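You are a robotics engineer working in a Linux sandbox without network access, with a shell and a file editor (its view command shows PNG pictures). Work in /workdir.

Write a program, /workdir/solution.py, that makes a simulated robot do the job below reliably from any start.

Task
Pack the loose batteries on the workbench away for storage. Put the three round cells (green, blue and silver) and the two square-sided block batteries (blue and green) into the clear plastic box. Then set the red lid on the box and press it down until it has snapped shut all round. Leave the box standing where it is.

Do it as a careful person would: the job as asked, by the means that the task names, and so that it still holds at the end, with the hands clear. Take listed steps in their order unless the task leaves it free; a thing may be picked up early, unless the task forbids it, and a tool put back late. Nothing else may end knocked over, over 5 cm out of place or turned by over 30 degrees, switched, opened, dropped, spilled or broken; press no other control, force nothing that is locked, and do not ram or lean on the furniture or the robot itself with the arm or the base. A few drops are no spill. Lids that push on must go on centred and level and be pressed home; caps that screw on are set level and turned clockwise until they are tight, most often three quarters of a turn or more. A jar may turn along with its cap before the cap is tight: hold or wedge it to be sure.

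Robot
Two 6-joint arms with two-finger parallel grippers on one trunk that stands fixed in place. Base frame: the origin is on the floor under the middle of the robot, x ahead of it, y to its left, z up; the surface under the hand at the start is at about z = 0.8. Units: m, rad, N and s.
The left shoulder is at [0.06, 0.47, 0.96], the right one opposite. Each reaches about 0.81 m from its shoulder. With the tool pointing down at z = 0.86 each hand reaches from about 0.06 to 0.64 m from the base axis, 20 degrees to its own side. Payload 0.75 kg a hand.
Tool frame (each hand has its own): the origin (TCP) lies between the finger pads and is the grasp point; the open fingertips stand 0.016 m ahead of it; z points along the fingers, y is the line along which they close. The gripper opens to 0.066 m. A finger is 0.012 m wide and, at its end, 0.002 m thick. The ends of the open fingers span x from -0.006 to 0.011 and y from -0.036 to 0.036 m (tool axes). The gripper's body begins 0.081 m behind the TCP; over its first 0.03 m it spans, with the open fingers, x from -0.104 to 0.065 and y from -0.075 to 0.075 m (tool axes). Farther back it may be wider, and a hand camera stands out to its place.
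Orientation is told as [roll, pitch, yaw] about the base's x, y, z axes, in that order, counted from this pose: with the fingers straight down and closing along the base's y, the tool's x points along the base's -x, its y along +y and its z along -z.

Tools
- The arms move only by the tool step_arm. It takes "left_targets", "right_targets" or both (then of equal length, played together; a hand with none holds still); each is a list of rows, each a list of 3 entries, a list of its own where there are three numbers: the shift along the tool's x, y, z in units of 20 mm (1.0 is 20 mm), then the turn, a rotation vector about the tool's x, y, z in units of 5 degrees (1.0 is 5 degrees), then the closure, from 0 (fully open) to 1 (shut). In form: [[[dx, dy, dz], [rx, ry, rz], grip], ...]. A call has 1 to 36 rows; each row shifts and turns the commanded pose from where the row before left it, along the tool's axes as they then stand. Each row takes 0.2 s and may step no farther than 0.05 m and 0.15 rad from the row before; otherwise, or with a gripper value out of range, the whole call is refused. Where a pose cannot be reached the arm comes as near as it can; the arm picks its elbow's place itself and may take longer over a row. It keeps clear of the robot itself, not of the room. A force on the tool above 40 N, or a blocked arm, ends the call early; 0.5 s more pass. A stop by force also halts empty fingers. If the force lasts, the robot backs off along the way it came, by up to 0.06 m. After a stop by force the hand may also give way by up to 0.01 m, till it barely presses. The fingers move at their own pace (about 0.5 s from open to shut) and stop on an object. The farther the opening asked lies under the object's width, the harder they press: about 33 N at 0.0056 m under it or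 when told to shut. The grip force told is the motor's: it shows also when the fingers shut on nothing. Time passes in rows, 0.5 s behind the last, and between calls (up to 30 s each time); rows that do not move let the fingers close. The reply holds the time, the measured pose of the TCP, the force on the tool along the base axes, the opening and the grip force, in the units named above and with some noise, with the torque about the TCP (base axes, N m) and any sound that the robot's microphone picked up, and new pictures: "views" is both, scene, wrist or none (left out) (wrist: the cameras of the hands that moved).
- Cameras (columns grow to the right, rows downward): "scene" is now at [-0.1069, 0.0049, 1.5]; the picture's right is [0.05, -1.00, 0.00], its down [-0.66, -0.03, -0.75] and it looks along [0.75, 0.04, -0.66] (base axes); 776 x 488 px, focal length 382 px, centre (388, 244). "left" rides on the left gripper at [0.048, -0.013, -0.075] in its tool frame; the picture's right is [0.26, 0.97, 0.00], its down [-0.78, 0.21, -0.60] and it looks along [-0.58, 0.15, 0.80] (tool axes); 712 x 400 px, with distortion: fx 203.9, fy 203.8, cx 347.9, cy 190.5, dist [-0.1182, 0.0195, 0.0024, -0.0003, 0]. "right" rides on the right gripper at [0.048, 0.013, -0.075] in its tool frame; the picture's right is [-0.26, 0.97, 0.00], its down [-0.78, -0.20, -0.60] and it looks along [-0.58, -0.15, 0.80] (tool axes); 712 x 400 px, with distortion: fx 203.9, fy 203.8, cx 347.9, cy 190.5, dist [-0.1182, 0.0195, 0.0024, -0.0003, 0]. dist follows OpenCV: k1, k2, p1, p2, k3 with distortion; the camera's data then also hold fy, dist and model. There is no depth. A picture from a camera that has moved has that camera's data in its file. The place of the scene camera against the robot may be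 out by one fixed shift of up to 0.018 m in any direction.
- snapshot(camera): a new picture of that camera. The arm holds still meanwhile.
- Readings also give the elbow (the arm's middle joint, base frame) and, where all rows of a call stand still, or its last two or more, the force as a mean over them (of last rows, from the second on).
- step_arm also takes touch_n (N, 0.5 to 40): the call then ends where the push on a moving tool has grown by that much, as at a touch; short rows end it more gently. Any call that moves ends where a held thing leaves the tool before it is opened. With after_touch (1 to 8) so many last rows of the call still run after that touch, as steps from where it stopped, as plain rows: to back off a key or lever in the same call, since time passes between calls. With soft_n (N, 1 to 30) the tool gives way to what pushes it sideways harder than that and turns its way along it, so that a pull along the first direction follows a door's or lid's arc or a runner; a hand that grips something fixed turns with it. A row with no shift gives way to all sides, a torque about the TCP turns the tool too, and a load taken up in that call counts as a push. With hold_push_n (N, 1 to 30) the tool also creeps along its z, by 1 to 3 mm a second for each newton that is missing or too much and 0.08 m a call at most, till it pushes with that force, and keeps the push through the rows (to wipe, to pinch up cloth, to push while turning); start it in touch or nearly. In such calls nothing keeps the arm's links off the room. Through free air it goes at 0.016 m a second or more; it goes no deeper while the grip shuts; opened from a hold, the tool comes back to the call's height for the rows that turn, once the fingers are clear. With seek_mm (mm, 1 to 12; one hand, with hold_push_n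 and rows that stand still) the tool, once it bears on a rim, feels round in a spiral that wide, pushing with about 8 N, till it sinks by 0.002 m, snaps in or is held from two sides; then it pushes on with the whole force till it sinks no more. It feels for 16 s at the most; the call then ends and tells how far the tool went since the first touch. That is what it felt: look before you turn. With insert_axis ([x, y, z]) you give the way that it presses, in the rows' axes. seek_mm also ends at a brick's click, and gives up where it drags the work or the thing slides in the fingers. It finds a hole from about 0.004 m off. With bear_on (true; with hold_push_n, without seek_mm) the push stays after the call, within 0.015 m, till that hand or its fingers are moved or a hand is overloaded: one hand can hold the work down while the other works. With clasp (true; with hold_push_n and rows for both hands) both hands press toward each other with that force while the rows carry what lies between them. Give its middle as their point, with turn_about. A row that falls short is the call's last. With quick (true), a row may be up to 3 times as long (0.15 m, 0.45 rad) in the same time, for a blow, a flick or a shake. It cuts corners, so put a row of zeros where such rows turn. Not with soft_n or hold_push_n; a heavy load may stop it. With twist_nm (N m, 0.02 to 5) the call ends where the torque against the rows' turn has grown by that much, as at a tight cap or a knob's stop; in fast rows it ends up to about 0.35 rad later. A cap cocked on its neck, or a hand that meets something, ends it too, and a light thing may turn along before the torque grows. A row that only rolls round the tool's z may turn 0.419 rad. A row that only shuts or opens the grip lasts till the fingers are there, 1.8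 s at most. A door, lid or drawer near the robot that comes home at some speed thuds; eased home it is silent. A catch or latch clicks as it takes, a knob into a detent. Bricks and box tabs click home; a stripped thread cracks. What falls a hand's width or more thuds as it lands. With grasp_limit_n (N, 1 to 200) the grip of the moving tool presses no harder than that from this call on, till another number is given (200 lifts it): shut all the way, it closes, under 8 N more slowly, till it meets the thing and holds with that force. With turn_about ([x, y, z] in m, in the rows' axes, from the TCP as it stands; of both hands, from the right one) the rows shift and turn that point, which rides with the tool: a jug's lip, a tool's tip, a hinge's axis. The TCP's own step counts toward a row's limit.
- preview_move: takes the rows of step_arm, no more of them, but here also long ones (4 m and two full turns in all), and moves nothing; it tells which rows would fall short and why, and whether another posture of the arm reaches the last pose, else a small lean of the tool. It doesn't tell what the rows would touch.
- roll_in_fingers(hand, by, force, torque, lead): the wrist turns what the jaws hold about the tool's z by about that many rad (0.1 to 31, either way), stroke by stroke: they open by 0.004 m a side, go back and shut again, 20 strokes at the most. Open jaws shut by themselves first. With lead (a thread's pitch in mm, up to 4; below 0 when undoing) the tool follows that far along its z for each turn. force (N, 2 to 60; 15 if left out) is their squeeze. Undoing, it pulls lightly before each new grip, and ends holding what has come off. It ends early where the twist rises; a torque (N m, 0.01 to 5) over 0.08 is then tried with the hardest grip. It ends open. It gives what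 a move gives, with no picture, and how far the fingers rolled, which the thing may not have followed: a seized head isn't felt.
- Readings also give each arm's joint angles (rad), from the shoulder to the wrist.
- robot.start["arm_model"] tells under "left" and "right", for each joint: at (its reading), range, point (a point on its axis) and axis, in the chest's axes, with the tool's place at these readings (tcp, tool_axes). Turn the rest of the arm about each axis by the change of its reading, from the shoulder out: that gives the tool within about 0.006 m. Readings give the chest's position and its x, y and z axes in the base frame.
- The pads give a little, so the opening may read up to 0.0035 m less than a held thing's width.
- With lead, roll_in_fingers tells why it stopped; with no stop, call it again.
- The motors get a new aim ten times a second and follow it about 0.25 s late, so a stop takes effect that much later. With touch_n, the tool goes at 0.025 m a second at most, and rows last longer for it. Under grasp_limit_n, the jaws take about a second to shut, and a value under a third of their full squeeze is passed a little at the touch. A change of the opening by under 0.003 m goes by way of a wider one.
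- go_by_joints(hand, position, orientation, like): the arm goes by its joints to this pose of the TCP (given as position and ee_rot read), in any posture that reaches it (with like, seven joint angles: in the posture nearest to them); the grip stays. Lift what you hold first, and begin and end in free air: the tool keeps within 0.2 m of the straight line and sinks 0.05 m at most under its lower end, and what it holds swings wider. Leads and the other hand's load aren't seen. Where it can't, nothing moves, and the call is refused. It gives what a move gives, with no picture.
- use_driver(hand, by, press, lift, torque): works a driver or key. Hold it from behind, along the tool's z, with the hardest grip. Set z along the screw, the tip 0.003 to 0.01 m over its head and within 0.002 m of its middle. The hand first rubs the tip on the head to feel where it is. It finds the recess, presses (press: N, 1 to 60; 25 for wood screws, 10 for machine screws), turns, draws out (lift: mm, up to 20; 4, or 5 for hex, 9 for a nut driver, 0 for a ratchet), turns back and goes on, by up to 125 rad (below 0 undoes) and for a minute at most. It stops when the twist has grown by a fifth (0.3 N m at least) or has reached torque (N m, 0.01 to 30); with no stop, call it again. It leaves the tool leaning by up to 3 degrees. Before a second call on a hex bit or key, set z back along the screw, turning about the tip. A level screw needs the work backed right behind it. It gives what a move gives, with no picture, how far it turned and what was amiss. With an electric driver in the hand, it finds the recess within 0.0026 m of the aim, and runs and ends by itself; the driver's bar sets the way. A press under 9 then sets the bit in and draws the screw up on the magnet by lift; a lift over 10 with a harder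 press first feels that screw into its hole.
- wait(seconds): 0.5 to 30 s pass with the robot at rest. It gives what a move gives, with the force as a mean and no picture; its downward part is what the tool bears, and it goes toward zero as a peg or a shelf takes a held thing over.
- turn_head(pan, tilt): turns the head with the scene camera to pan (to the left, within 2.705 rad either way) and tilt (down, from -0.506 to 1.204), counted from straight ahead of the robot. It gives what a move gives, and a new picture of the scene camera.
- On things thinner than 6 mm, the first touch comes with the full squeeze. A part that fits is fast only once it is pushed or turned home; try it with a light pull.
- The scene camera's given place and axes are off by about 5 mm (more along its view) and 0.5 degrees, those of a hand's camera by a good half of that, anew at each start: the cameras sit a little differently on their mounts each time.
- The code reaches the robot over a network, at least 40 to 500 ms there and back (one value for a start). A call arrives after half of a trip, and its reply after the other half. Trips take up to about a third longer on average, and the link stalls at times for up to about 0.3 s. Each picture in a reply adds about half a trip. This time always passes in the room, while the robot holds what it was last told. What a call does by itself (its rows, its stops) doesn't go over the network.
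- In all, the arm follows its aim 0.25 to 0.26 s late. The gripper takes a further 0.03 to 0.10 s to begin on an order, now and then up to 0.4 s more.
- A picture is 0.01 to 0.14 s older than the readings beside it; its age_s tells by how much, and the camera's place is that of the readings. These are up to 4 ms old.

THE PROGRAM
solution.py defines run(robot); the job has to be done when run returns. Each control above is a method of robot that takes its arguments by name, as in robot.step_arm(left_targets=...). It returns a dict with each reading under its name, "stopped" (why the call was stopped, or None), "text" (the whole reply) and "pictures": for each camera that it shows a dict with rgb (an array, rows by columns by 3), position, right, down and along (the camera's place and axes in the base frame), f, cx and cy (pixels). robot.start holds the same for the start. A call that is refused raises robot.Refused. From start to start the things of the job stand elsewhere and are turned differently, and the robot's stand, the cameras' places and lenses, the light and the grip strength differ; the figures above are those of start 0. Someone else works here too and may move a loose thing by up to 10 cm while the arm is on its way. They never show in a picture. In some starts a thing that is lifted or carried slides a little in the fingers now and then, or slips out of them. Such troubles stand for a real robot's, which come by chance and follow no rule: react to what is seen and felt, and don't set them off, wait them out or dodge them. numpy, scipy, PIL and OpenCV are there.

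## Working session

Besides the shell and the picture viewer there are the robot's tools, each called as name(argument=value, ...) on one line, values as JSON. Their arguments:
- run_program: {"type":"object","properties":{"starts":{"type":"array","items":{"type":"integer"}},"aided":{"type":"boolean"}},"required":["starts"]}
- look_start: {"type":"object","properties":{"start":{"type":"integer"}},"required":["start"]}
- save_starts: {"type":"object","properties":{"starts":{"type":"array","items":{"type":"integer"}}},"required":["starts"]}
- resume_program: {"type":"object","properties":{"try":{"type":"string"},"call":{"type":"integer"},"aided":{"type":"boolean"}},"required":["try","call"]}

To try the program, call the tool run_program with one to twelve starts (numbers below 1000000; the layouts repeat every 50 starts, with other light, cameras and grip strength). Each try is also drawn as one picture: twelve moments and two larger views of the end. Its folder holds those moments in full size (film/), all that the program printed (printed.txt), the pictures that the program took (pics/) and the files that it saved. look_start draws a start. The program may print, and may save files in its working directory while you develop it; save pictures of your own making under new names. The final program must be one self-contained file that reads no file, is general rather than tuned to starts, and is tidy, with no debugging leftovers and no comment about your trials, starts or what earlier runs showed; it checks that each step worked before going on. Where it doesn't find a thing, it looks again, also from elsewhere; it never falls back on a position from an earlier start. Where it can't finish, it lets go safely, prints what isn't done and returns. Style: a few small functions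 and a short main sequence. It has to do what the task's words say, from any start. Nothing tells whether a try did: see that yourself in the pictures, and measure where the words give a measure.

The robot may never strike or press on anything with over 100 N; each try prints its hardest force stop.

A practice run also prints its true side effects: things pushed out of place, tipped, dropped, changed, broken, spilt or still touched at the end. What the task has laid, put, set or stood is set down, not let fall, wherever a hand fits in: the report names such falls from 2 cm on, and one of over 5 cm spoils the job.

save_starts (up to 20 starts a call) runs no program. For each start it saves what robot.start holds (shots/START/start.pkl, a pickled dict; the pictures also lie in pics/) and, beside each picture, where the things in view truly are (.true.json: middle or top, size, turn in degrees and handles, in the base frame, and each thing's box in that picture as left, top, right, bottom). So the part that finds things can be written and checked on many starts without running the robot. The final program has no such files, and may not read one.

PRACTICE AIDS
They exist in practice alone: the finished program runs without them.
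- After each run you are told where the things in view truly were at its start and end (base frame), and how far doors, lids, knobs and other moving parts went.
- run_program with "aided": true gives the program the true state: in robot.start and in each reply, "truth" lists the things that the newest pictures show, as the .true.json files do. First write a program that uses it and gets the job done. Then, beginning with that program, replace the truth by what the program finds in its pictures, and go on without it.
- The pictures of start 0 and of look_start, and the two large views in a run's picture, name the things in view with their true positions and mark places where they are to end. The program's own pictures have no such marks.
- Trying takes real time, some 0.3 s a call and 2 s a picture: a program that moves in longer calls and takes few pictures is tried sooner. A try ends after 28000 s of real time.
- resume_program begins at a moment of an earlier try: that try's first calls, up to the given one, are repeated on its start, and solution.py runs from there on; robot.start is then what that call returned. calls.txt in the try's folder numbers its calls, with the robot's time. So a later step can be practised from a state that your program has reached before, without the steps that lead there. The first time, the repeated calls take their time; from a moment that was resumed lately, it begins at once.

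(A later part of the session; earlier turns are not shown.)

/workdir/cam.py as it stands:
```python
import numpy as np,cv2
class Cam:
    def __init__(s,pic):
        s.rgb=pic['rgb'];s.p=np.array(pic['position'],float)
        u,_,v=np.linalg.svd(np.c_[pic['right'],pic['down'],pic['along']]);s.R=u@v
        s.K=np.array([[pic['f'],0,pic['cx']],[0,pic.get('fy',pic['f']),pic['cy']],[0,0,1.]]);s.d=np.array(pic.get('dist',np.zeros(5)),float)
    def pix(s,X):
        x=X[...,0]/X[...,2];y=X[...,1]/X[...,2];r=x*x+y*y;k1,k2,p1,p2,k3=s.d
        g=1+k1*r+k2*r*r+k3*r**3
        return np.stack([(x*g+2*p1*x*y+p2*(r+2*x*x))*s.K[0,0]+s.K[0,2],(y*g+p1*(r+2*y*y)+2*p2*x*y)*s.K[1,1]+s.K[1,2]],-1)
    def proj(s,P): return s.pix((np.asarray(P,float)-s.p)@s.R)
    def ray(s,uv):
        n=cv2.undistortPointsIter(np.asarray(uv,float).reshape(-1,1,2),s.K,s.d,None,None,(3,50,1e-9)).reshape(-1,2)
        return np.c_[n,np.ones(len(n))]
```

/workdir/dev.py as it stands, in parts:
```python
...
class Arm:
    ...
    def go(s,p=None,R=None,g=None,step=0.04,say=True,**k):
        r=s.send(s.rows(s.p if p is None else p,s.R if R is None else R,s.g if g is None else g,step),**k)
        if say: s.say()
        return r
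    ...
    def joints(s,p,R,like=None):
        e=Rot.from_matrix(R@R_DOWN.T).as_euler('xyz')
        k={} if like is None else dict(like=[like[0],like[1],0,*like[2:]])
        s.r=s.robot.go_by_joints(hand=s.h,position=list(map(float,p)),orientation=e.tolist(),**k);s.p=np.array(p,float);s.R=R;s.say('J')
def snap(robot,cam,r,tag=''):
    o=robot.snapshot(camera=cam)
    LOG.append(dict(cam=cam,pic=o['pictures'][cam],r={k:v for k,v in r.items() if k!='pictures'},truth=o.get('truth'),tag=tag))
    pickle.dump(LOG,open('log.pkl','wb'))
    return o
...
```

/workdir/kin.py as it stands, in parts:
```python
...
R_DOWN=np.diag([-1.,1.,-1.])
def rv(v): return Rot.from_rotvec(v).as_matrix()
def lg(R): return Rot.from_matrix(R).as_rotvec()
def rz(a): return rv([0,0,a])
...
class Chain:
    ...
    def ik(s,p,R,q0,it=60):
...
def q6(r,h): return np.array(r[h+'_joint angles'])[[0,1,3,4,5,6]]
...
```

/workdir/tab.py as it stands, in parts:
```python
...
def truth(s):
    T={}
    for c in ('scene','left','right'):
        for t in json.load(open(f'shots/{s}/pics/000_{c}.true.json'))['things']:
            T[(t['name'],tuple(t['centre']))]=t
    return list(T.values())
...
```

View /workdir/v/a.png

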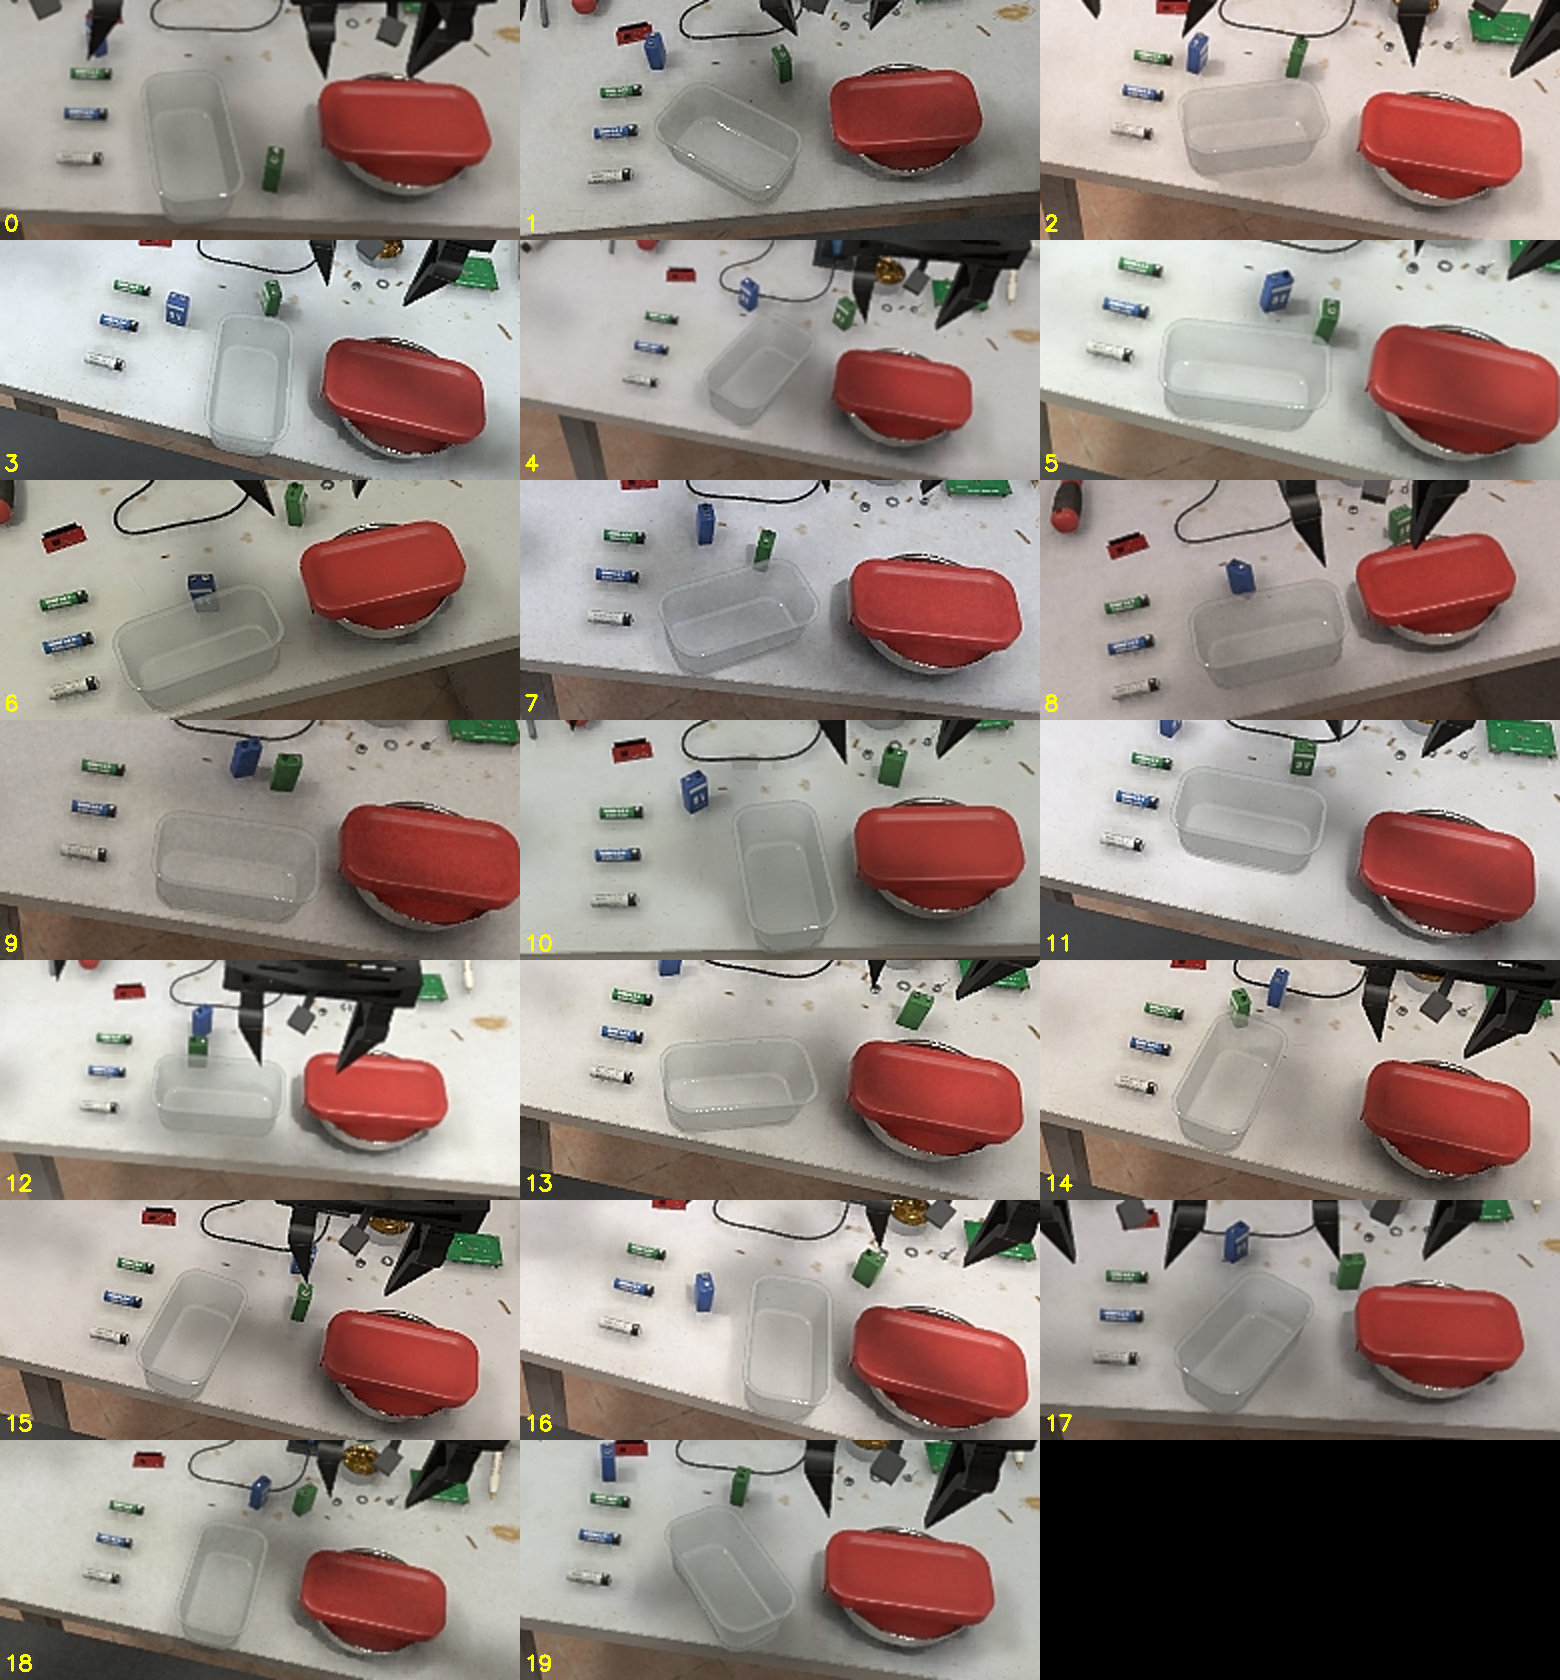

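```bash
cd /workdir && cat > shapes.py <<'E'
import numpy as np
from kin import rv,rz,lg
def ring(a,b,r,z,n=7):
    t=np.linspace(0,np.pi/2,n);P=[]
    for k,(sx,sy) in enumerate(((1,1),(-1,1),(-1,-1),(1,-1))):
        u=t+k*np.pi/2;P.append(np.c_[sx*(a-r)+r*np.cos(u),sy*(b-r)+r*np.sin(u),np.full(n,z)])
    return np.vstack(P)
def dense(P,step=0.004):
    Q=[]
    for a,b in zip(P,np.roll(P,-1,0)):
        n=max(1,int(np.ceil(np.linalg.norm(b-a)/step)));Q+= [a+(b-a)*i/n for i in range(n)]
    return np.array(Q)
def wire(t):
    n=t['name'];c=np.array([*t['centre'][:2],0]);
    if n=='lid': L=[ring(.085,.049,.022,z) for z in (.842,.859)]
    elif 'spares box' in n: L=[ring(.081,.045,.022,.861),ring(.068,.033,.015,.8)]
    elif 'block' in n: L=[ring(.013,.009,.002,z,2) for z in (.8,.845)]
    elif 'cell' in n: L=[ring(.007,.025,.001,.807,2)]
    elif 'nut' in n or 'washer' in n: L=[ring(.005,.005,.005,.803,2)]
    elif 'board' in n: L=[ring(t['size'][0]/2,t['size'][1]/2,.001,.804,2)]
    else: return []
    return [dense(l)@rz(np.radians(t['yaw'])).T+c for l in L]
E
cat > ov.py <<'E'
from cam import *
from shapes import *
def overlay(c,T,s=2):
    im=cv2.resize(c.rgb[...,::-1],None,fx=s,fy=s,interpolation=cv2.INTER_CUBIC)
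    for t in T:
        for l in wire(t):
            X=(l-c.p)@c.R
            if (X[:,2]<0.01).any() or (np.abs(X[:,:2]/X[:,2:])>2.5).any(): continue
            cv2.polylines(im,[(((c.pix(X)+.5)*s-.5)*16).astype(np.int32)],True,(0,255,255),1,cv2.LINE_AA,4)
    return im
if __name__=='__main__':
    import pickle
    from tab import truth
    ims=[]
    for s in range(6):
        d=pickle.load(open(f'shots/{s}/start.pkl','rb'))
        ims.append(np.hstack([overlay(Cam(d['pictures'][h]),truth(s),2)[60:560,x:x+760] for h,x in (('left',80),('right',400))]))
    cv2.imwrite('v/a.png',np.vstack(ims[:3]))
E
python3 ov.py
```

```text
(no output)
```

View /workdir/v/a.png

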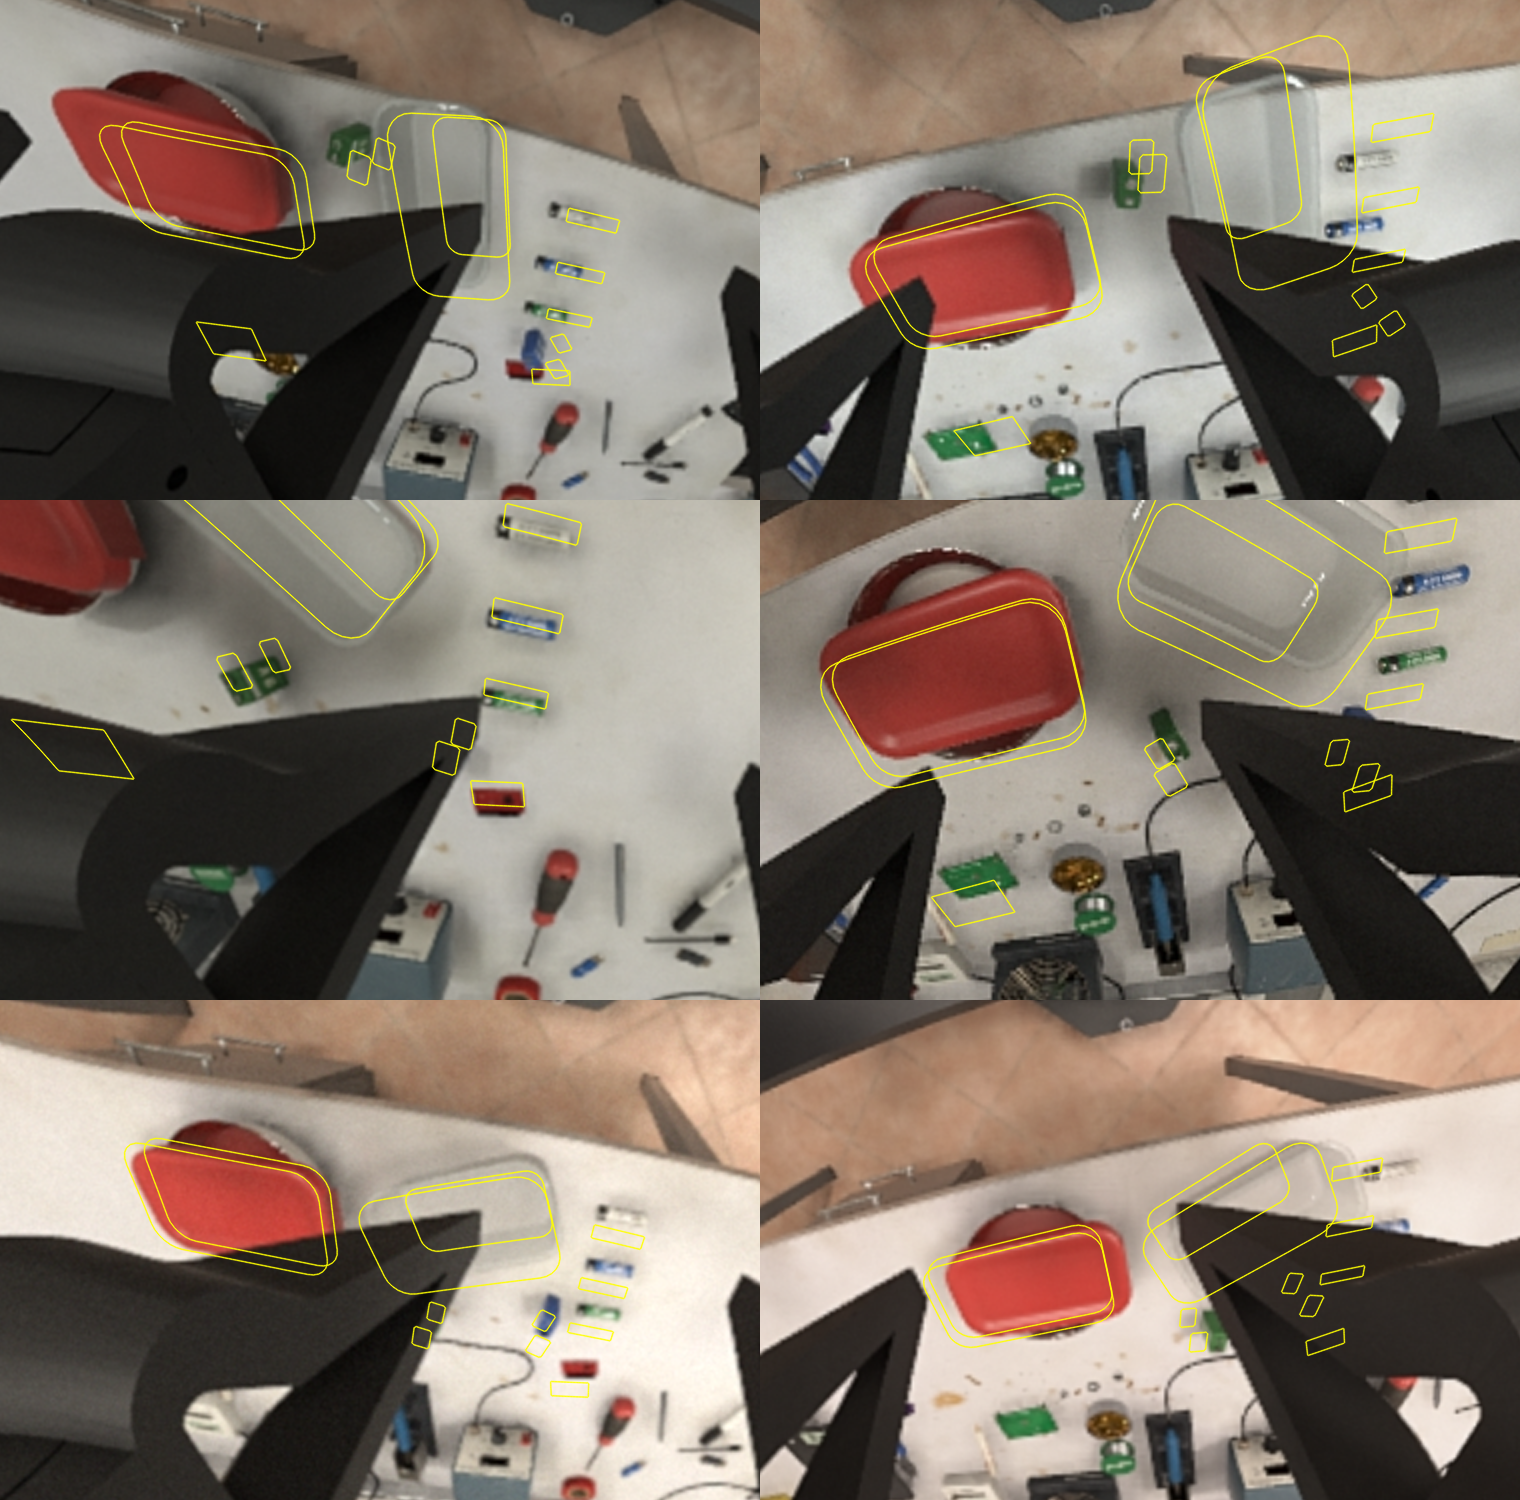

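```bash
cd /workdir && cat >> dev.py <<'E'
def hand_pts(w=0.066):
    P=[]
    for s in(-1,1):
        for x in(-1,1):
            P+=[[x*.006,s*(w/2+.002),.016],[x*.022,s*(w/2+.028),-.045],[x*.03,s*.075,-.081],[x*.03,s*.075,-.11],[x*.04,s*.04,-.23]]
        P+=[[-.104,s*.022,-.10],[-.104,s*.022,-.15],[.066,s*.025,-.07]]
    return np.array(P)
def path_ok(A,p,R):
    q=q6(A.r,A.h);w=lg(A.R.T@R)
    for t in np.linspace(0,1,13)[1:]:
        pp=A.p+(p-A.p)*t;RR=A.R@rv(w*t)
        q2,ok=A.chain.ik(pp,RR,q,25)
        H=hand_pts()@RR.T+pp
        if not ok or abs(q2-q).max()>0.6 or q2[2]<0.5 or abs(q2[4])<0.3 or H[:,2].min()<0.90 or (H[H[:,0]>0.58,2]<1.03).any() or (np.minimum(q2-A.chain.rng[:,0],A.chain.rng[:,1]-q2)<0.1).any(): return False
        q=q2
    return True
E
cat > solution.py <<'E'
import sys
sys.path.insert(0,'/workdir')
from dev import *
D=np.radians
def run(robot):
    T={t['name']:t for t in robot.start['truth']}
    c=np.array(T['lid']['centre'])
    L,A=Arm(robot,'left'),Arm(robot,'right')
    L.go([0.3,0.47,1.05],R_DOWN);A.go([0.3,-0.47,1.05],R_DOWN)
    for pan,tilt in ((0.5,0.7),(-0.5,1.15),(0,0.9)):
        r=robot.turn_head(pan=pan,tilt=tilt);snap(robot,'scene',r)
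    g=np.random.default_rng(1)
    for a,sg in((A,-1),(L,1)):
        a.go([c[0],0.36*sg,0.93],rv([0,D(25),0])@R_DOWN)
        for gg in(0,0.35,0.7,1,0):
            a.go(g=gg);snap(robot,a.h,a.r,'finger')
        a.go([0.3,0.3*sg,1.05],R_DOWN)
        n=0
        while n<36:
            p=np.array([c[0]+g.uniform(-0.12,0.08),c[1]+(0.08 if sg<0 else 0.26)+g.uniform(-0.12,0.12),g.uniform(0.92,1.04)])
            az=g.uniform(0,7);R=rv(np.array([np.cos(az),np.sin(az),0])*g.uniform(0,0.9))@rz(g.uniform(-3,3))@R_DOWN
            look=R@[-0.4,0,0.9];to=c+[0.03,0.08 if sg<0 else 0.2,-0.03]-(p+R@[0.048,0,-0.075])
            if look@to/np.linalg.norm(to)<0.85 or not path_ok(a,p,R): continue
            a.go(p,R);n+=1
            if a.r['stopped']: return
            a.go(say=False);snap(robot,a.h,a.r,'cal')
        a.joints([0.3,0.47*sg,1.08],R_DOWN)
E
```

```text
(no output)
```

run_program(starts=[0,1,2,4], aided=true)

```text
start 0: the program ran to its end; ended at 291 s after 250 calls; force stops 0; side effects: none; picture: runs/005_start0/film.png
truly, at the start (base frame, m): green rechargeable cell middle [0.5, 0.1, 0.807], turned 0.0 degrees; clear spares box middle [0.382, -0.017, 0.83], turned -171.0 degrees; blue rechargeable cell middle [0.44, 0.1, 0.807], turned 0.0 degrees; silver rechargeable cell middle [0.38, 0.1, 0.807], turned 0.0 degrees; block battery middle [0.545, 0.098, 0.824], turned -146.0 degrees; block battery middle [0.363, -0.104, 0.824], turned 168.0 degrees; lid middle [0.41, -0.24, 0.85], turned -90.0 degrees; steel parts dish middle [0.41, -0.24, 0.821], turned -90.0 degrees; soldering iron cord middle [0.628, -0.045, 0.808]; brass wool tip cleaner middle [0.66, -0.215, 0.814], turned -90.0 degrees; red spare board middle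 [0.6, 0.095, 0.804], turned -79.0 degrees; circuit board with a cold joint middle [0.65, -0.33, 0.806], turned -84.0 degrees
truly, at the end (base frame, m): green rechargeable cell middle [0.5, 0.1, 0.807], turned 0.0 degrees; clear spares box middle [0.382, -0.017, 0.83], turned -171.0 degrees; blue rechargeable cell middle [0.44, 0.1, 0.807], turned 0.0 degrees; silver rechargeable cell middle [0.38, 0.1, 0.807], turned 0.0 degrees; block battery middle [0.545, 0.098, 0.824], turned -146.0 degrees; block battery middle [0.363, -0.104, 0.824], turned 168.0 degrees; lid middle [0.41, -0.24, 0.85], turned -90.0 degrees; steel parts dish middle [0.41, -0.24, 0.821], turned -90.0 degrees; black spare board middle [0.595, 0.405, 0.804], turned -116.0 degrees; purple spare board middle [0.595, -0.505, 0.804], turned -113.0 degrees
truly, parts that move: heat dial turns from -125 (shut) to 125 (open) degrees: -125 at the start, -125 to -125 on the way, -125 at the end; soldering station switch turns from -10 (shut) to 10 (open) degrees: -10 at the start, -10 to -10 on the way, -10 at the end
 0.86  0.01  1.4  -2.05] w 0.066 0.0  
 l 233.4 p [0.4148 0.0379 1.031 ] e [ 0.  -2.9 -7.8] [0.2 0.7 0.3] F [-9.3, 10.5, -7.9] q [ 0.91  0.76  0.5  -0.06  1.76 -2.79] w 0.066 0.0  
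 l 239.0 p [0.3522 0.0302 0.956 ] e [  2.4   0.7 -15.9] [ 1.7  0.7 -0.3] F [15.9, -26.2, 4.1] q [ 1.01  0.7   0.85 -0.08  1.65  0.21] w 0.066 0.1  
 l 243.4 p [0.3333 0.0213 0.9467] e [  1.5  -1.1 -11.7] [ 1.   0.4 -0.1] F [8.0, -15.9, -0.4] q [ 1.16  0.39  1.49 -0.46  0.95  2.48] w 0.066 0.0  
 l 247.7 p [0.4729 0.086  0.9867] e [-2.4 -1.2  3.9] [-0.7  0.   0.4] F [-20.2, 17.9, -7.1] q [0.74 0.7  0.76 0.04 1.55 0.04] w 0.066 0.2  
 l 253.1 p [0.4567 0.0614 0.9816] e [  2.2  -2.1 -18. ] [1.3 1.5 0.4] F [20.4, -23.9, 5.2] q [ 0.89  0.7   0.8  -0.25  1.49 -2.51] w 0.066 0.1  
 l 256.7 p [0.4172 0.1211 1.0007] e [  0.8  -2.2 -12.7] [ 0.9  1.1 -0.7] F [18.0, -14.6, 4.5] q [ 0.68  0.43  1.19  0.23  1.43 -1.41] w 0.066 0.0  
 l 259.4 p [0.4586 0.0249 0.9705] e [-0.  -1.2  3.2] [-0.5  0.4 -0.4] F [-12.3, 21.2, -3.8] q [ 0.99  0.71  0.89 -0.48  1.3  -0.69] w 0.066 0.1  
 l 262.2 p [0.3788 0.1333 0.9259] e [  1.7  -2.  -11.9] [ 1.5  0.7 -0.5] F [11.3, -14.4, -0.3] q [ 0.86  0.34  1.58 -0.12  1.1  -0.1 ] w 0.066 0.2  
 l 265.2 p [0.3501 0.0995 0.9901] e [0.6 1.5 0.5] [-0.2 -0.6 -0.6] F [-14.4, 11.3, -3.9] q [0.71 0.41 1.31 0.48 1.49 0.41] w 0.066 0.0  
 l 267.6 p [0.2991 0.0961 0.977 ] e [ 1.   0.5 -6.2] [ 0.1  0.6 -0.1] F [-4.4, 7.0, -6.3] q [ 1.02  0.41  1.28 -0.05  1.6   0.69] w 0.066 0.1  
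 l 273.1 p [0.4796 0.0524 0.9835] e [-1.5  0.1  2.6] [-0.2 -0.   0.1] F [-14.8, 8.3, -2.1] q [ 0.6   0.48  1.35  0.8   0.84 -2.76] w 0.066 0.0  
 l 275.3 p [0.4876 0.0154 1.0204] e [-0.5  2.4  1.8] [-0.5 -0.2 -0.2] F [-16.4, 14.3, -4.9] q [ 0.68  0.56  1.06  0.53  0.95 -1.92] w 0.066 0.1  
 l 279.1 p [0.3627 0.0058 0.9569] e [1.2 1.2 1.7] [-0.3  0.2 -0.4] F [-6.7, 23.0, -2.9] q [ 1.24  0.74  0.97 -0.76  1.5   0.35] w 0.066 0.1  
 l 282.0 p [0.473  0.1053 0.9321] e [-0.9  0.2 -4.5] [ 0.3  0.4 -0.2] F [-9.2, 9.1, -5.1] q [ 0.78  0.55  1.22 -0.17  1.12 -0.91] w 0.066 0.1  
 l 285.0 p [0.3459 0.0551 1.0022] e [  0.6  -1.6 -13.5] [ 1.1  0.6 -0.4] F [8.7, -17.1, 0.8] q [ 1.08  0.31  1.4  -0.32  1.16  0.5 ] w 0.066 0.1  
 l 288.3 p [0.3907 0.1158 0.9822] e [-0.4  0.2  0.4] [ 0.1 -0.6  0.2] F [-16.2, 8.4, -1.7] q [ 0.54  0.56  1.22  0.75  1.61 -1.08] w 0.066 0.0  
J l 290.9 p [0.3037 0.4679 1.0746] e [ 3.7 -2.1 -5.4] [-0.3  1.1 -0.7] F [11.6, -0.9, 4.0] q [ 0.   -0.37  1.89  0.    1.63 -0.01] w 0.066 0.2

start 1: the program ran to its end; ended at 403 s after 250 calls; force stops 0; side effects: none; picture: runs/005_start1/film.png
truly, at the start (base frame, m): green rechargeable cell middle [0.4, 0.2, 0.807], turned 0.0 degrees; clear spares box middle [0.291, 0.062, 0.83], turned 54.0 degrees; blue rechargeable cell middle [0.34, 0.2, 0.807], turned 0.0 degrees; silver rechargeable cell middle [0.28, 0.2, 0.807], turned 0.0 degrees; block battery middle [0.449, 0.159, 0.824], turned 173.0 degrees; block battery middle [0.413, -0.002, 0.824], turned -159.0 degrees; lid middle [0.31, -0.14, 0.85], turned -90.0 degrees; steel parts dish middle [0.31, -0.14, 0.821], turned -90.0 degrees; red spare board middle [0.5, 0.195, 0.804], turned -79.0 degrees; soldering iron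 cord middle [0.528, 0.055, 0.808]; touch stylus middle [0.581, 0.331, 0.804], turned 104.0 degrees; brass wool tip cleaner middle [0.56, -0.115, 0.814], turned -90.0 degrees; marker pen middle [0.56, 0.43, 0.809], turned -20.0 degrees; cross screwdriver middle [0.64, 0.255, 0.815], turned -6.0 degrees; black spare board middle [0.495, 0.505, 0.804], turned -116.0 degrees; circuit board with a cold joint middle [0.55, -0.23, 0.806], turned -84.0 degrees
truly, at the end (base frame, m): green rechargeable cell middle [0.4, 0.2, 0.807], turned 0.0 degrees; clear spares box middle [0.291, 0.062, 0.83], turned 54.0 degrees; blue rechargeable cell middle [0.34, 0.2, 0.807], turned 0.0 degrees; silver rechargeable cell middle [0.28, 0.2, 0.807], turned 0.0 degrees; block battery middle [0.449, 0.159, 0.824], turned 173.0 degrees; block battery middle [0.413, -0.002, 0.824], turned -159.0 degrees; black spare board middle [0.495, 0.505, 0.804], turned -116.0 degrees; purple spare board middle [0.495, -0.405, 0.804], turned -113.0 degrees; marker pen middle [0.56, 0.43, 0.809], turned -20.0 degrees; pliers middle [0.581, -0.471, 0.807], turned 2.0 degrees; lid middle [0.31, -0.14, 0.85], turned -90.0 degrees; touch stylus middle [0.581, 0.331, 0.804], turned 104.0 degrees; parts scale middle [0.61, -0.57, 0.809], turned -90.0 degrees; steel parts dish middle [0.31, -0.14, 0.821], turned -90.0 degrees; red spare board middle [0.5, 0.195, 0.804], turned -79.0 degrees; stub aerial middle [0.647, 0.433, 0.804], turned 14.0 degrees
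truly, parts that move: parts scale tare button slides from 0 (shut) to 2 (open) mm: -0 at the start, -0 to -0 on the way, -0 at the end; heat dial turns from -125 (shut) to 125 (open) degrees: -125 at the start, -125 to -125 on the way, -125 at the end; soldering station switch turns from -10 (shut) to 10 (open) degrees: -10 at the start, -10 to -10 on the way, -10 at the end
[-8.4, 18.3, -4.0] q [ 1.14  0.44  1.35 -0.18  1.32  1.55] w 0.066 0.0  
 l 319.4 p [0.2478 0.0572 1.0097] e [2.  2.2 0.1] [ 0.3 -0.6  0.3] F [-9.0, 22.2, -8.2] q [ 1.15  0.49  1.04 -0.01  1.81  1.56] w 0.066 0.1  
 l 323.4 p [0.2984 0.0897 1.0091] e [-0.4  0.  -0.9] [ 0.2 -0.5  0.3] F [-16.2, 22.1, -8.3] q [0.97 0.56 0.95 0.1  1.94 0.58] w 0.066 0.1  
 l 327.9 p [0.2131 0.0388 1.0016] e [ 1.6 -0.2 -1.9] [ 0.2 -0.   0.1] F [-5.9, 28.9, -7.5] q [ 1.38  0.69  0.83 -0.4   2.05  1.75] w 0.066 0.0  
 l 332.1 p [0.2203 0.1036 0.959 ] e [ -0.8  -2.3 -11.4] [ 1.7 -0.2  0.4] F [4.4, -22.3, 1.0] q [ 1.34  0.48  1.34 -0.39  1.8   0.8 ] w 0.066 0.1  
 l 338.6 p [0.2746 0.1249 0.958 ] e [ 2.5  0.2 -7.2] [ 1.1  0.4 -0. ] F [10.6, -12.7, -0.5] q [ 0.9  -0.07  2.13  0.43  0.58  2.36] w 0.066 0.1  
 l 345.3 p [0.3316 0.0157 1.0292] e [1.5 1.9 0.1] [ 0.3 -0.1  0.7] F [-12.0, 25.2, -11.2] q [ 1.08  0.54  0.9  -0.12  1.57  0.17] w 0.066 0.0  
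 l 350.6 p [0.281  0.0439 0.9094] e [  3.8   0.9 -15. ] [2.  0.3 0. ] F [10.4, -21.1, 0.3] q [ 1.13  0.52  1.33 -0.08  1.34  2.01] w 0.066 0.1  
 l 355.0 p [0.1959 0.1481 0.9515] e [ 2.7 -5.  -7.1] [ 1.  -0.1  0.3] F [7.8, -15.3, -0.8] q [1.08 0.09 1.84 0.16 1.31 0.88] w 0.066 0.1  
 l 360.9 p [0.3016 0.1639 1.0075] e [ 0.9  0.1 -6.9] [0.8 0.7 0.3] F [9.6, -9.9, 2.4] q [ 0.9  -0.2   2.08  0.01  0.71  2.86] w 0.066 0.0  
 l 367.3 p [0.3431 0.1124 1.0352] e [0.5 0.8 0.5] [-0.1  0.1  0.6] F [-15.8, 26.8, -11.6] q [ 1.    0.62  0.79 -0.25  2.06  0.49] w 0.066 0.1  
 l 372.8 p [0.2242 0.0246 0.9485] e [  3.9   0.  -14.4] [1.9 0.4 0.2] F [9.2, -22.8, 2.1] q [1.2  0.48 1.26 0.05 1.46 2.6 ] w 0.066 0.0  
 l 379.4 p [0.3064 0.1732 0.9517] e [-0.7 -3.9 -8.6] [1.3 0.4 0.6] F [11.5, -16.6, 1.7] q [ 0.94  0.26  1.61 -0.12  1.45 -0.29] w 0.066 0.1  
 l 386.2 p [0.2091 0.0878 0.9599] e [ 3.  -1.3 -8.6] [1.5 0.2 0.4] F [7.4, -16.4, 1.8] q [ 1.22  0.04  1.89 -0.05  0.92  2.65] w 0.066 0.0  
 l 390.7 p [0.2148 0.0154 0.9565] e [ 3.9  0.8 -1.1] [ 0.  -0.6  1. ] F [-9.9, 28.1, -5.9] q [1.21 0.74 0.83 0.09 1.91 1.71] w 0.066 0.1  
 l 395.3 p [0.3467 0.0978 1.0192] e [  2.5  -4.  -15.2] [1.6 0.7 0.5] F [14.3, -24.4, 5.8] q [ 1.    0.63  0.8  -0.23  1.98  0.1 ] w 0.066 0.1  
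 l 399.4 p [0.2992 0.2049 0.9242] e [ 2.4 -2.5 -4.4] [1.1 0.4 0.7] F [9.6, -12.9, -1.0] q [ 0.9   0.05  1.99 -0.12  1.04 -0.69] w 0.066 0.2  
J l 403.3 p [0.301  0.4693 1.0696] e [  1.   -0.7 -10.4] [ 0.2  1.9 -0.3] F [2.2, -1.2, -8.9] q [ 0.01 -0.37  1.91 -0.    1.63  0.  ] w 0.066 0.1

start 2: the program ran to its end; ended at 322 s after 250 calls; force stops 0; side effects: none; picture: runs/005_start2/film.png
truly, at the start (base frame, m): green rechargeable cell middle [0.5, 0.15, 0.807], turned 0.0 degrees; clear spares box middle [0.391, 0.015, 0.83], turned -68.0 degrees; blue rechargeable cell middle [0.44, 0.15, 0.807], turned 0.0 degrees; silver rechargeable cell middle [0.38, 0.15, 0.807], turned 0.0 degrees; block battery middle [0.503, 0.096, 0.824], turned -17.0 degrees; block battery middle [0.522, -0.025, 0.824], turned -8.0 degrees; lid middle [0.41, -0.19, 0.85], turned -90.0 degrees; steel parts dish middle [0.41, -0.19, 0.821], turned -90.0 degrees; red spare board middle [0.6, 0.145, 0.804], turned -79.0 degrees
truly, at the end (base frame, m): green rechargeable cell middle [0.5, 0.15, 0.807], turned 0.0 degrees; clear spares box middle [0.391, 0.015, 0.83], turned -68.0 degrees; blue rechargeable cell middle [0.44, 0.15, 0.807], turned 0.0 degrees; silver rechargeable cell middle [0.38, 0.15, 0.807], turned 0.0 degrees; block battery middle [0.503, 0.096, 0.824], turned -17.0 degrees; block battery middle [0.522, -0.025, 0.824], turned -8.0 degrees; lid middle [0.41, -0.19, 0.85], turned -90.0 degrees; steel parts dish middle [0.41, -0.19, 0.821], turned -90.0 degrees; black spare board middle [0.595, 0.455, 0.804], turned -116.0 degrees; purple spare board middle [0.595, -0.455, 0.804], turned -113.0 degrees
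truly, parts that move: parts scale tare button slides from 0 (shut) to 2 (open) mm: -0 at the start, -0 to -0 on the way, -0 at the end; heat dial turns from -125 (shut) to 125 (open) degrees: -125 at the start, -125 to -125 on the way, -125 at the end; soldering station switch turns from -10 (shut) to 10 (open) degrees: -10 at the start, -10 to -10 on the way, -10 at the end
661 0.0  
 l 255.3 p [ 0.2942 -0.0283  0.9684] e [  0.5  -2.2 -14.5] [1.6 0.4 0.2] F [5.2, -20.9, -1.0] q [ 1.3   0.37  1.55 -0.71  0.78 -1.86] w 0.0661 0.0  
 l 258.6 p [0.412  0.158  0.9738] e [ 0.5 -3.  -8.1] [ 1.3  0.6 -0.5] F [11.6, -13.1, -0.8] q [ 0.83  0.09  1.89 -0.42  0.62 -1.41] w 0.0661 0.1  
 l 264.9 p [ 0.3024 -0.0431  0.9355] e [ 1.1 -0.4  2.7] [-0.  -0.1 -0.6] F [-3.0, 6.4, 1.5] q [1.12 0.9  0.56 0.04 1.69 1.69] w 0.0661 0.2  
 l 268.6 p [0.349  0.0764 0.959 ] e [ -0.8  -3.1 -12.9] [ 1.2  1.  -0. ] F [14.4, -22.0, 3.0] q [ 0.96  0.52  1.17 -0.07  1.51  0.18] w 0.0661 0.0  
 l 273.1 p [0.3814 0.0907 1.0147] e [  2.9  -2.7 -14.2] [ 1.2  1.1 -0.5] F [19.7, -18.3, 4.7] q [0.75 0.6  0.87 0.3  1.78 1.82] w 0.0661 0.1  
 l 275.9 p [0.3327 0.0715 0.9472] e [  0.9  -0.9 -11.2] [1.1 1.  0.4] F [9.6, -17.5, -0.6] q [ 1.11  0.25  1.7  -0.46  0.87  2.47] w 0.0661 0.1  
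 l 280.4 p [0.4729 0.1358 0.9852] e [-2.4 -1.4  2.4] [-0.3  0.3 -0. ] F [-20.2, 14.5, -6.5] q [ 0.66  0.55  1.03  0.04  1.44 -0.05] w 0.0661 0.0  
 l 286.1 p [0.4569 0.1125 0.9838] e [  2.4  -1.  -15.8] [0.9 1.4 0.5] F [19.5, -19.5, 3.5] q [ 0.82  0.51  1.12 -0.24  1.35 -2.54] w 0.0661 0.1  
 l 289.9 p [0.4187 0.1718 1.0025] e [  2.3  -1.5 -10.9] [ 0.8  1.1 -0.9] F [18.3, -12.8, 4.1] q [ 0.59  0.32  1.35  0.24  1.4  -1.52] w 0.0661 0.0  
 l 292.8 p [0.4582 0.0778 0.9693] e [-0.4  1.7  2. ] [-0.5  0.5 -0.5] F [-12.7, 17.7, -4.5] q [ 0.93  0.52  1.22 -0.49  1.14 -0.68] w 0.0661 0.1  
 l 295.9 p [0.3799 0.1837 0.9305] e [ 2.8 -1.6 -7.3] [ 1.2  0.9 -1.1] F [12.7, -12.3, 0.1] q [ 0.77  0.22  1.74 -0.1   1.05 -0.2 ] w 0.0661 0.1  
 l 299.1 p [0.3491 0.1496 0.9916] e [-0.4  1.6  2. ] [ 0.  -0.3 -0.8] F [-15.2, 10.0, -5.4] q [0.63 0.3  1.46 0.47 1.49 0.31] w 0.0661 0.0  
 l 305.0 p [0.3987 0.0079 0.967 ] e [-0.1  0.9  2.1] [ 0.1  0.1 -0. ] F [-21.2, 27.7, -8.9] q [ 0.92  0.86  0.52  0.04  1.7  -1.98] w 0.0661 0.1  
 l 309.4 p [0.403  0.0886 0.9234] e [  1.5  -3.1 -16.2] [ 1.3  1.1 -0.8] F [22.0, -24.6, 1.0] q [ 0.82  0.8   0.8   0.04  1.76 -0.23] w 0.0661 0.0  
 l 314.9 p [0.401  0.0396 1.    ] e [-0.8  0.2 -1.3] [ 0.3  0.2 -0.1] F [-16.3, 13.7, -5.9] q [ 0.77  0.48  1.15  0.38  1.24 -2.88] w 0.0661 0.0  
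 l 317.7 p [0.4809 0.0989 0.9648] e [ -0.2  -3.4 -16.1] [ 1.   1.5 -0.9] F [19.3, -10.6, -0.9] q [ 0.51  0.44  1.47  0.85  0.89 -2.89] w 0.0661 0.1  
J l 321.6 p [0.3043 0.4685 1.0746] e [ 4.3 -1.5 -5.4] [-0.1  1.  -0.6] F [13.6, -2.2, 5.2] q [ 0.   -0.37  1.9   0.    1.63 -0.01] w 0.0661 0.1

start 4: the program ran to its end; ended at 428 s after 250 calls; force stops 0; side effects: none; picture: runs/005_start4/film.png
truly, at the start (base frame, m): green rechargeable cell middle [0.5, 0.2, 0.807], turned 0.0 degrees; clear spares box middle [0.411, 0.044, 0.83], turned 154.0 degrees; blue rechargeable cell middle [0.44, 0.2, 0.807], turned 0.0 degrees; silver rechargeable cell middle [0.38, 0.2, 0.807], turned 0.0 degrees; block battery middle [0.561, 0.082, 0.824], turned -128.0 degrees; block battery middle [0.554, -0.061, 0.824], turned -131.0 degrees; lid middle [0.41, -0.14, 0.85], turned -90.0 degrees; steel parts dish middle [0.41, -0.14, 0.821], turned -90.0 degrees; red spare board middle [0.6, 0.195, 0.804], turned -79.0 degrees; brass wool tip cleaner middle [0.66, -0.115, 0.814], turned -90.0 degrees; soldering iron cord middle [0.628, 0.055, 0.808]; circuit board with a cold joint middle [0.65, -0.23, 0.806], turned -84.0 degrees; touch stylus middle [0.681, 0.331, 0.804], turned 104.0 degrees; marker pen middle [0.66, 0.43, 0.809], turned -20.0 degrees; black spare board middle [0.595, 0.505, 0.804], turned -116.0 degrees; soldering iron middle [0.75, -0.035, 0.838], turned 90.0 degrees
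truly, at the end (base frame, m): green rechargeable cell middle [0.5, 0.2, 0.807], turned 0.0 degrees; clear spares box middle [0.411, 0.044, 0.83], turned 154.0 degrees; blue rechargeable cell middle [0.44, 0.2, 0.807], turned 0.0 degrees; silver rechargeable cell middle [0.38, 0.2, 0.807], turned 0.0 degrees; block battery middle [0.561, 0.082, 0.824], turned -128.0 degrees; block battery middle [0.554, -0.061, 0.824], turned -131.0 degrees; black spare board middle [0.595, 0.505, 0.804], turned -116.0 degrees; purple spare board middle [0.595, -0.405, 0.804], turned -113.0 degrees; lid middle [0.41, -0.14, 0.85], turned -90.0 degrees; steel parts dish middle [0.41, -0.14, 0.821], turned -90.0 degrees
truly, parts that move: parts scale tare button slides from 0 (shut) to 2 (open) mm: -0 at the start, -0 to -0 on the way, -0 at the end; heat dial turns from -125 (shut) to 125 (open) degrees: -125 at the start, -125 to -125 on the way, -125 at the end; soldering station switch turns from -10 (shut) to 10 (open) degrees: -10 at the start, -10 to -10 on the way, -10 at the end
13.1, 1.1] q [0.98 0.18 1.71 0.05 0.96 2.36] w 0.0659 0.1  
 l 343.8 p [0.435  0.071  0.9604] e [  0.6  -0.3 -16.2] [1.5 0.9 0.9] F [12.1, -22.5, 1.4] q [ 1.07  0.68  1.05 -0.76  1.46 -0.34] w 0.0659 0.1  
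 l 347.7 p [0.3972 0.2051 0.9198] e [ 0.4 -2.3 -8.8] [1.  0.4 0.2] F [12.7, -10.7, -1.1] q [ 0.7   0.26  1.71 -0.1   1.08 -0.9 ] w 0.0659 0.0  
 l 351.4 p [0.3415 0.0648 0.9225] e [1.3 1.9 1. ] [ 0.4 -0.7 -0.2] F [-9.9, 15.3, -2.5] q [ 0.98  0.54  1.25 -0.03  1.38 -0.13] w 0.0659 0.1  
 l 357.9 p [0.294  0.0221 0.9735] e [ 0.3 -1.8 -9.4] [ 1.2 -0.   0.8] F [4.3, -16.3, 0.4] q [ 1.27  0.22  1.76 -0.76  0.72 -1.8 ] w 0.0659 0.0  
 l 363.2 p [0.3722 0.1153 1.0161] e [-0.2  1.2  2. ] [-0.  -0.7 -0.5] F [-15.9, 18.4, -8.8] q [ 0.87  0.58  0.87 -0.06  1.89 -1.33] w 0.0659 0.0  
 l 367.5 p [0.4116 0.2093 0.9758] e [ 0.1 -1.7 -6.1] [0.7 0.9 0.3] F [9.9, -9.5, 0.3] q [ 0.72 -0.02  2.02 -0.34  0.57 -1.55] w 0.0659 0.1  
 l 375.0 p [0.3025 0.0107 0.9348] e [1.2 3.4 2. ] [ 0.9 -0.3 -0.3] F [-9.7, 19.1, -2.4] q [1.07 0.63 1.05 0.03 1.48 1.64] w 0.0659 0.0  
 l 379.9 p [0.3505 0.1272 0.9617] e [  0.7  -2.3 -10.2] [1.2 0.7 0.5] F [11.0, -16.1, 2.4] q [ 0.9   0.37  1.4  -0.08  1.42  0.13] w 0.0659 0.2  
 l 385.6 p [0.3789 0.1427 1.0221] e [ 0.4 -0.7 -6.8] [ 0.7  0.6 -0.7] F [7.1, -6.0, 0.9] q [0.68 0.43 1.13 0.29 1.71 1.72] w 0.0659 0.1  
 l 389.7 p [0.3343 0.1227 0.9514] e [ 2.5  0.3 -7. ] [0.9 0.6 0.6] F [8.0, -13.7, -1.1] q [ 1.05  0.11  1.89 -0.47  0.81  2.44] w 0.0659 0.0  
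 l 393.8 p [0.3646 0.0673 1.0037] e [-0.4  1.5  1.8] [-0.1 -1.  -0.1] F [-15.5, 15.1, -7.3] q [0.8  0.59 0.93 0.31 1.69 2.17] w 0.0659 0.0  
 l 399.8 p [0.4753 0.1857 0.9705] e [ -0.   -1.5 -12.3] [0.7 1.3 0.4] F [18.9, -12.8, 3.1] q [ 0.58  0.46  1.23  0.05  1.36 -0.13] w 0.0659 0.1  
 l 406.7 p [0.4567 0.164  0.9883] e [  2.2   0.5 -11.3] [0.8 1.  0.8] F [15.8, -14.4, 1.9] q [ 0.75  0.37  1.34 -0.24  1.25 -2.59] w 0.0659 0.1  
 l 413.9 p [0.3167 0.0077 0.9939] e [2.7 2.  1.8] [ 0.5 -0.6 -0. ] F [-6.4, 13.4, -1.6] q [ 1.07  0.72  0.7  -0.02  1.78  0.54] w 0.0659 0.1  
 l 419.2 p [0.4181 0.2217 1.0061] e [ 1.7 -1.6 -7.3] [0.2 0.7 0.1] F [15.7, -8.3, 2.2] q [ 0.49  0.22  1.49  0.26  1.37 -1.61] w 0.0659 0.1  
 l 423.3 p [0.4574 0.1287 0.9694] e [-1.2  2.6  2.1] [-0.1  0.3 -0.2] F [-9.9, 13.5, -3.0] q [ 0.87  0.38  1.44 -0.51  1.04 -0.68] w 0.0659 0.0  
J l 427.4 p [0.3038 0.4699 1.0758] e [ 3.8 -0.1 -4.2] [ 0.2  0.8 -0.6] F [11.7, -1.0, 3.6] q [ 0.   -0.37  1.89 -0.    1.63 -0.01] w 0.0659 0.1
```

```bash
cd /workdir; sed -i 's/^LOG=\[\]/LOG=[]\nimport builtins\ndef print(*a):\n    with open("log.txt","a") as f: builtins.print(*a,file=f)/' dev.py; python3 -c "
from cam import *
import pickle
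L=pickle.load(open('runs/005_start0/log.pkl','rb'))
F=[l for l in L if l['tag']=='finger' and l['cam']=='right'][:4]
ims=[cv2.resize((255*(l['pic']['rgb'][...,::-1]/255.)**0.6).astype('uint8'),None,fx=1.1,fy=1.1) for l in F]
print([l['r']['right_width'] for l in F])
cv2.imwrite('v/a.png',np.vstack([np.hstack(ims[:2]),np.hstack(ims[2:])]))
im=(255*(F[0]['pic']['rgb'][...,::-1]/255.)**0.5).astype('uint8')[110:400,80:680]
im=cv2.resize(im,None,fx=3,fy=3,interpolation=cv2.INTER_CUBIC)
cv2.imwrite('v/b.png',im)
"
```

```text
[0.066, 0.043, 0.02, 0.0]
```

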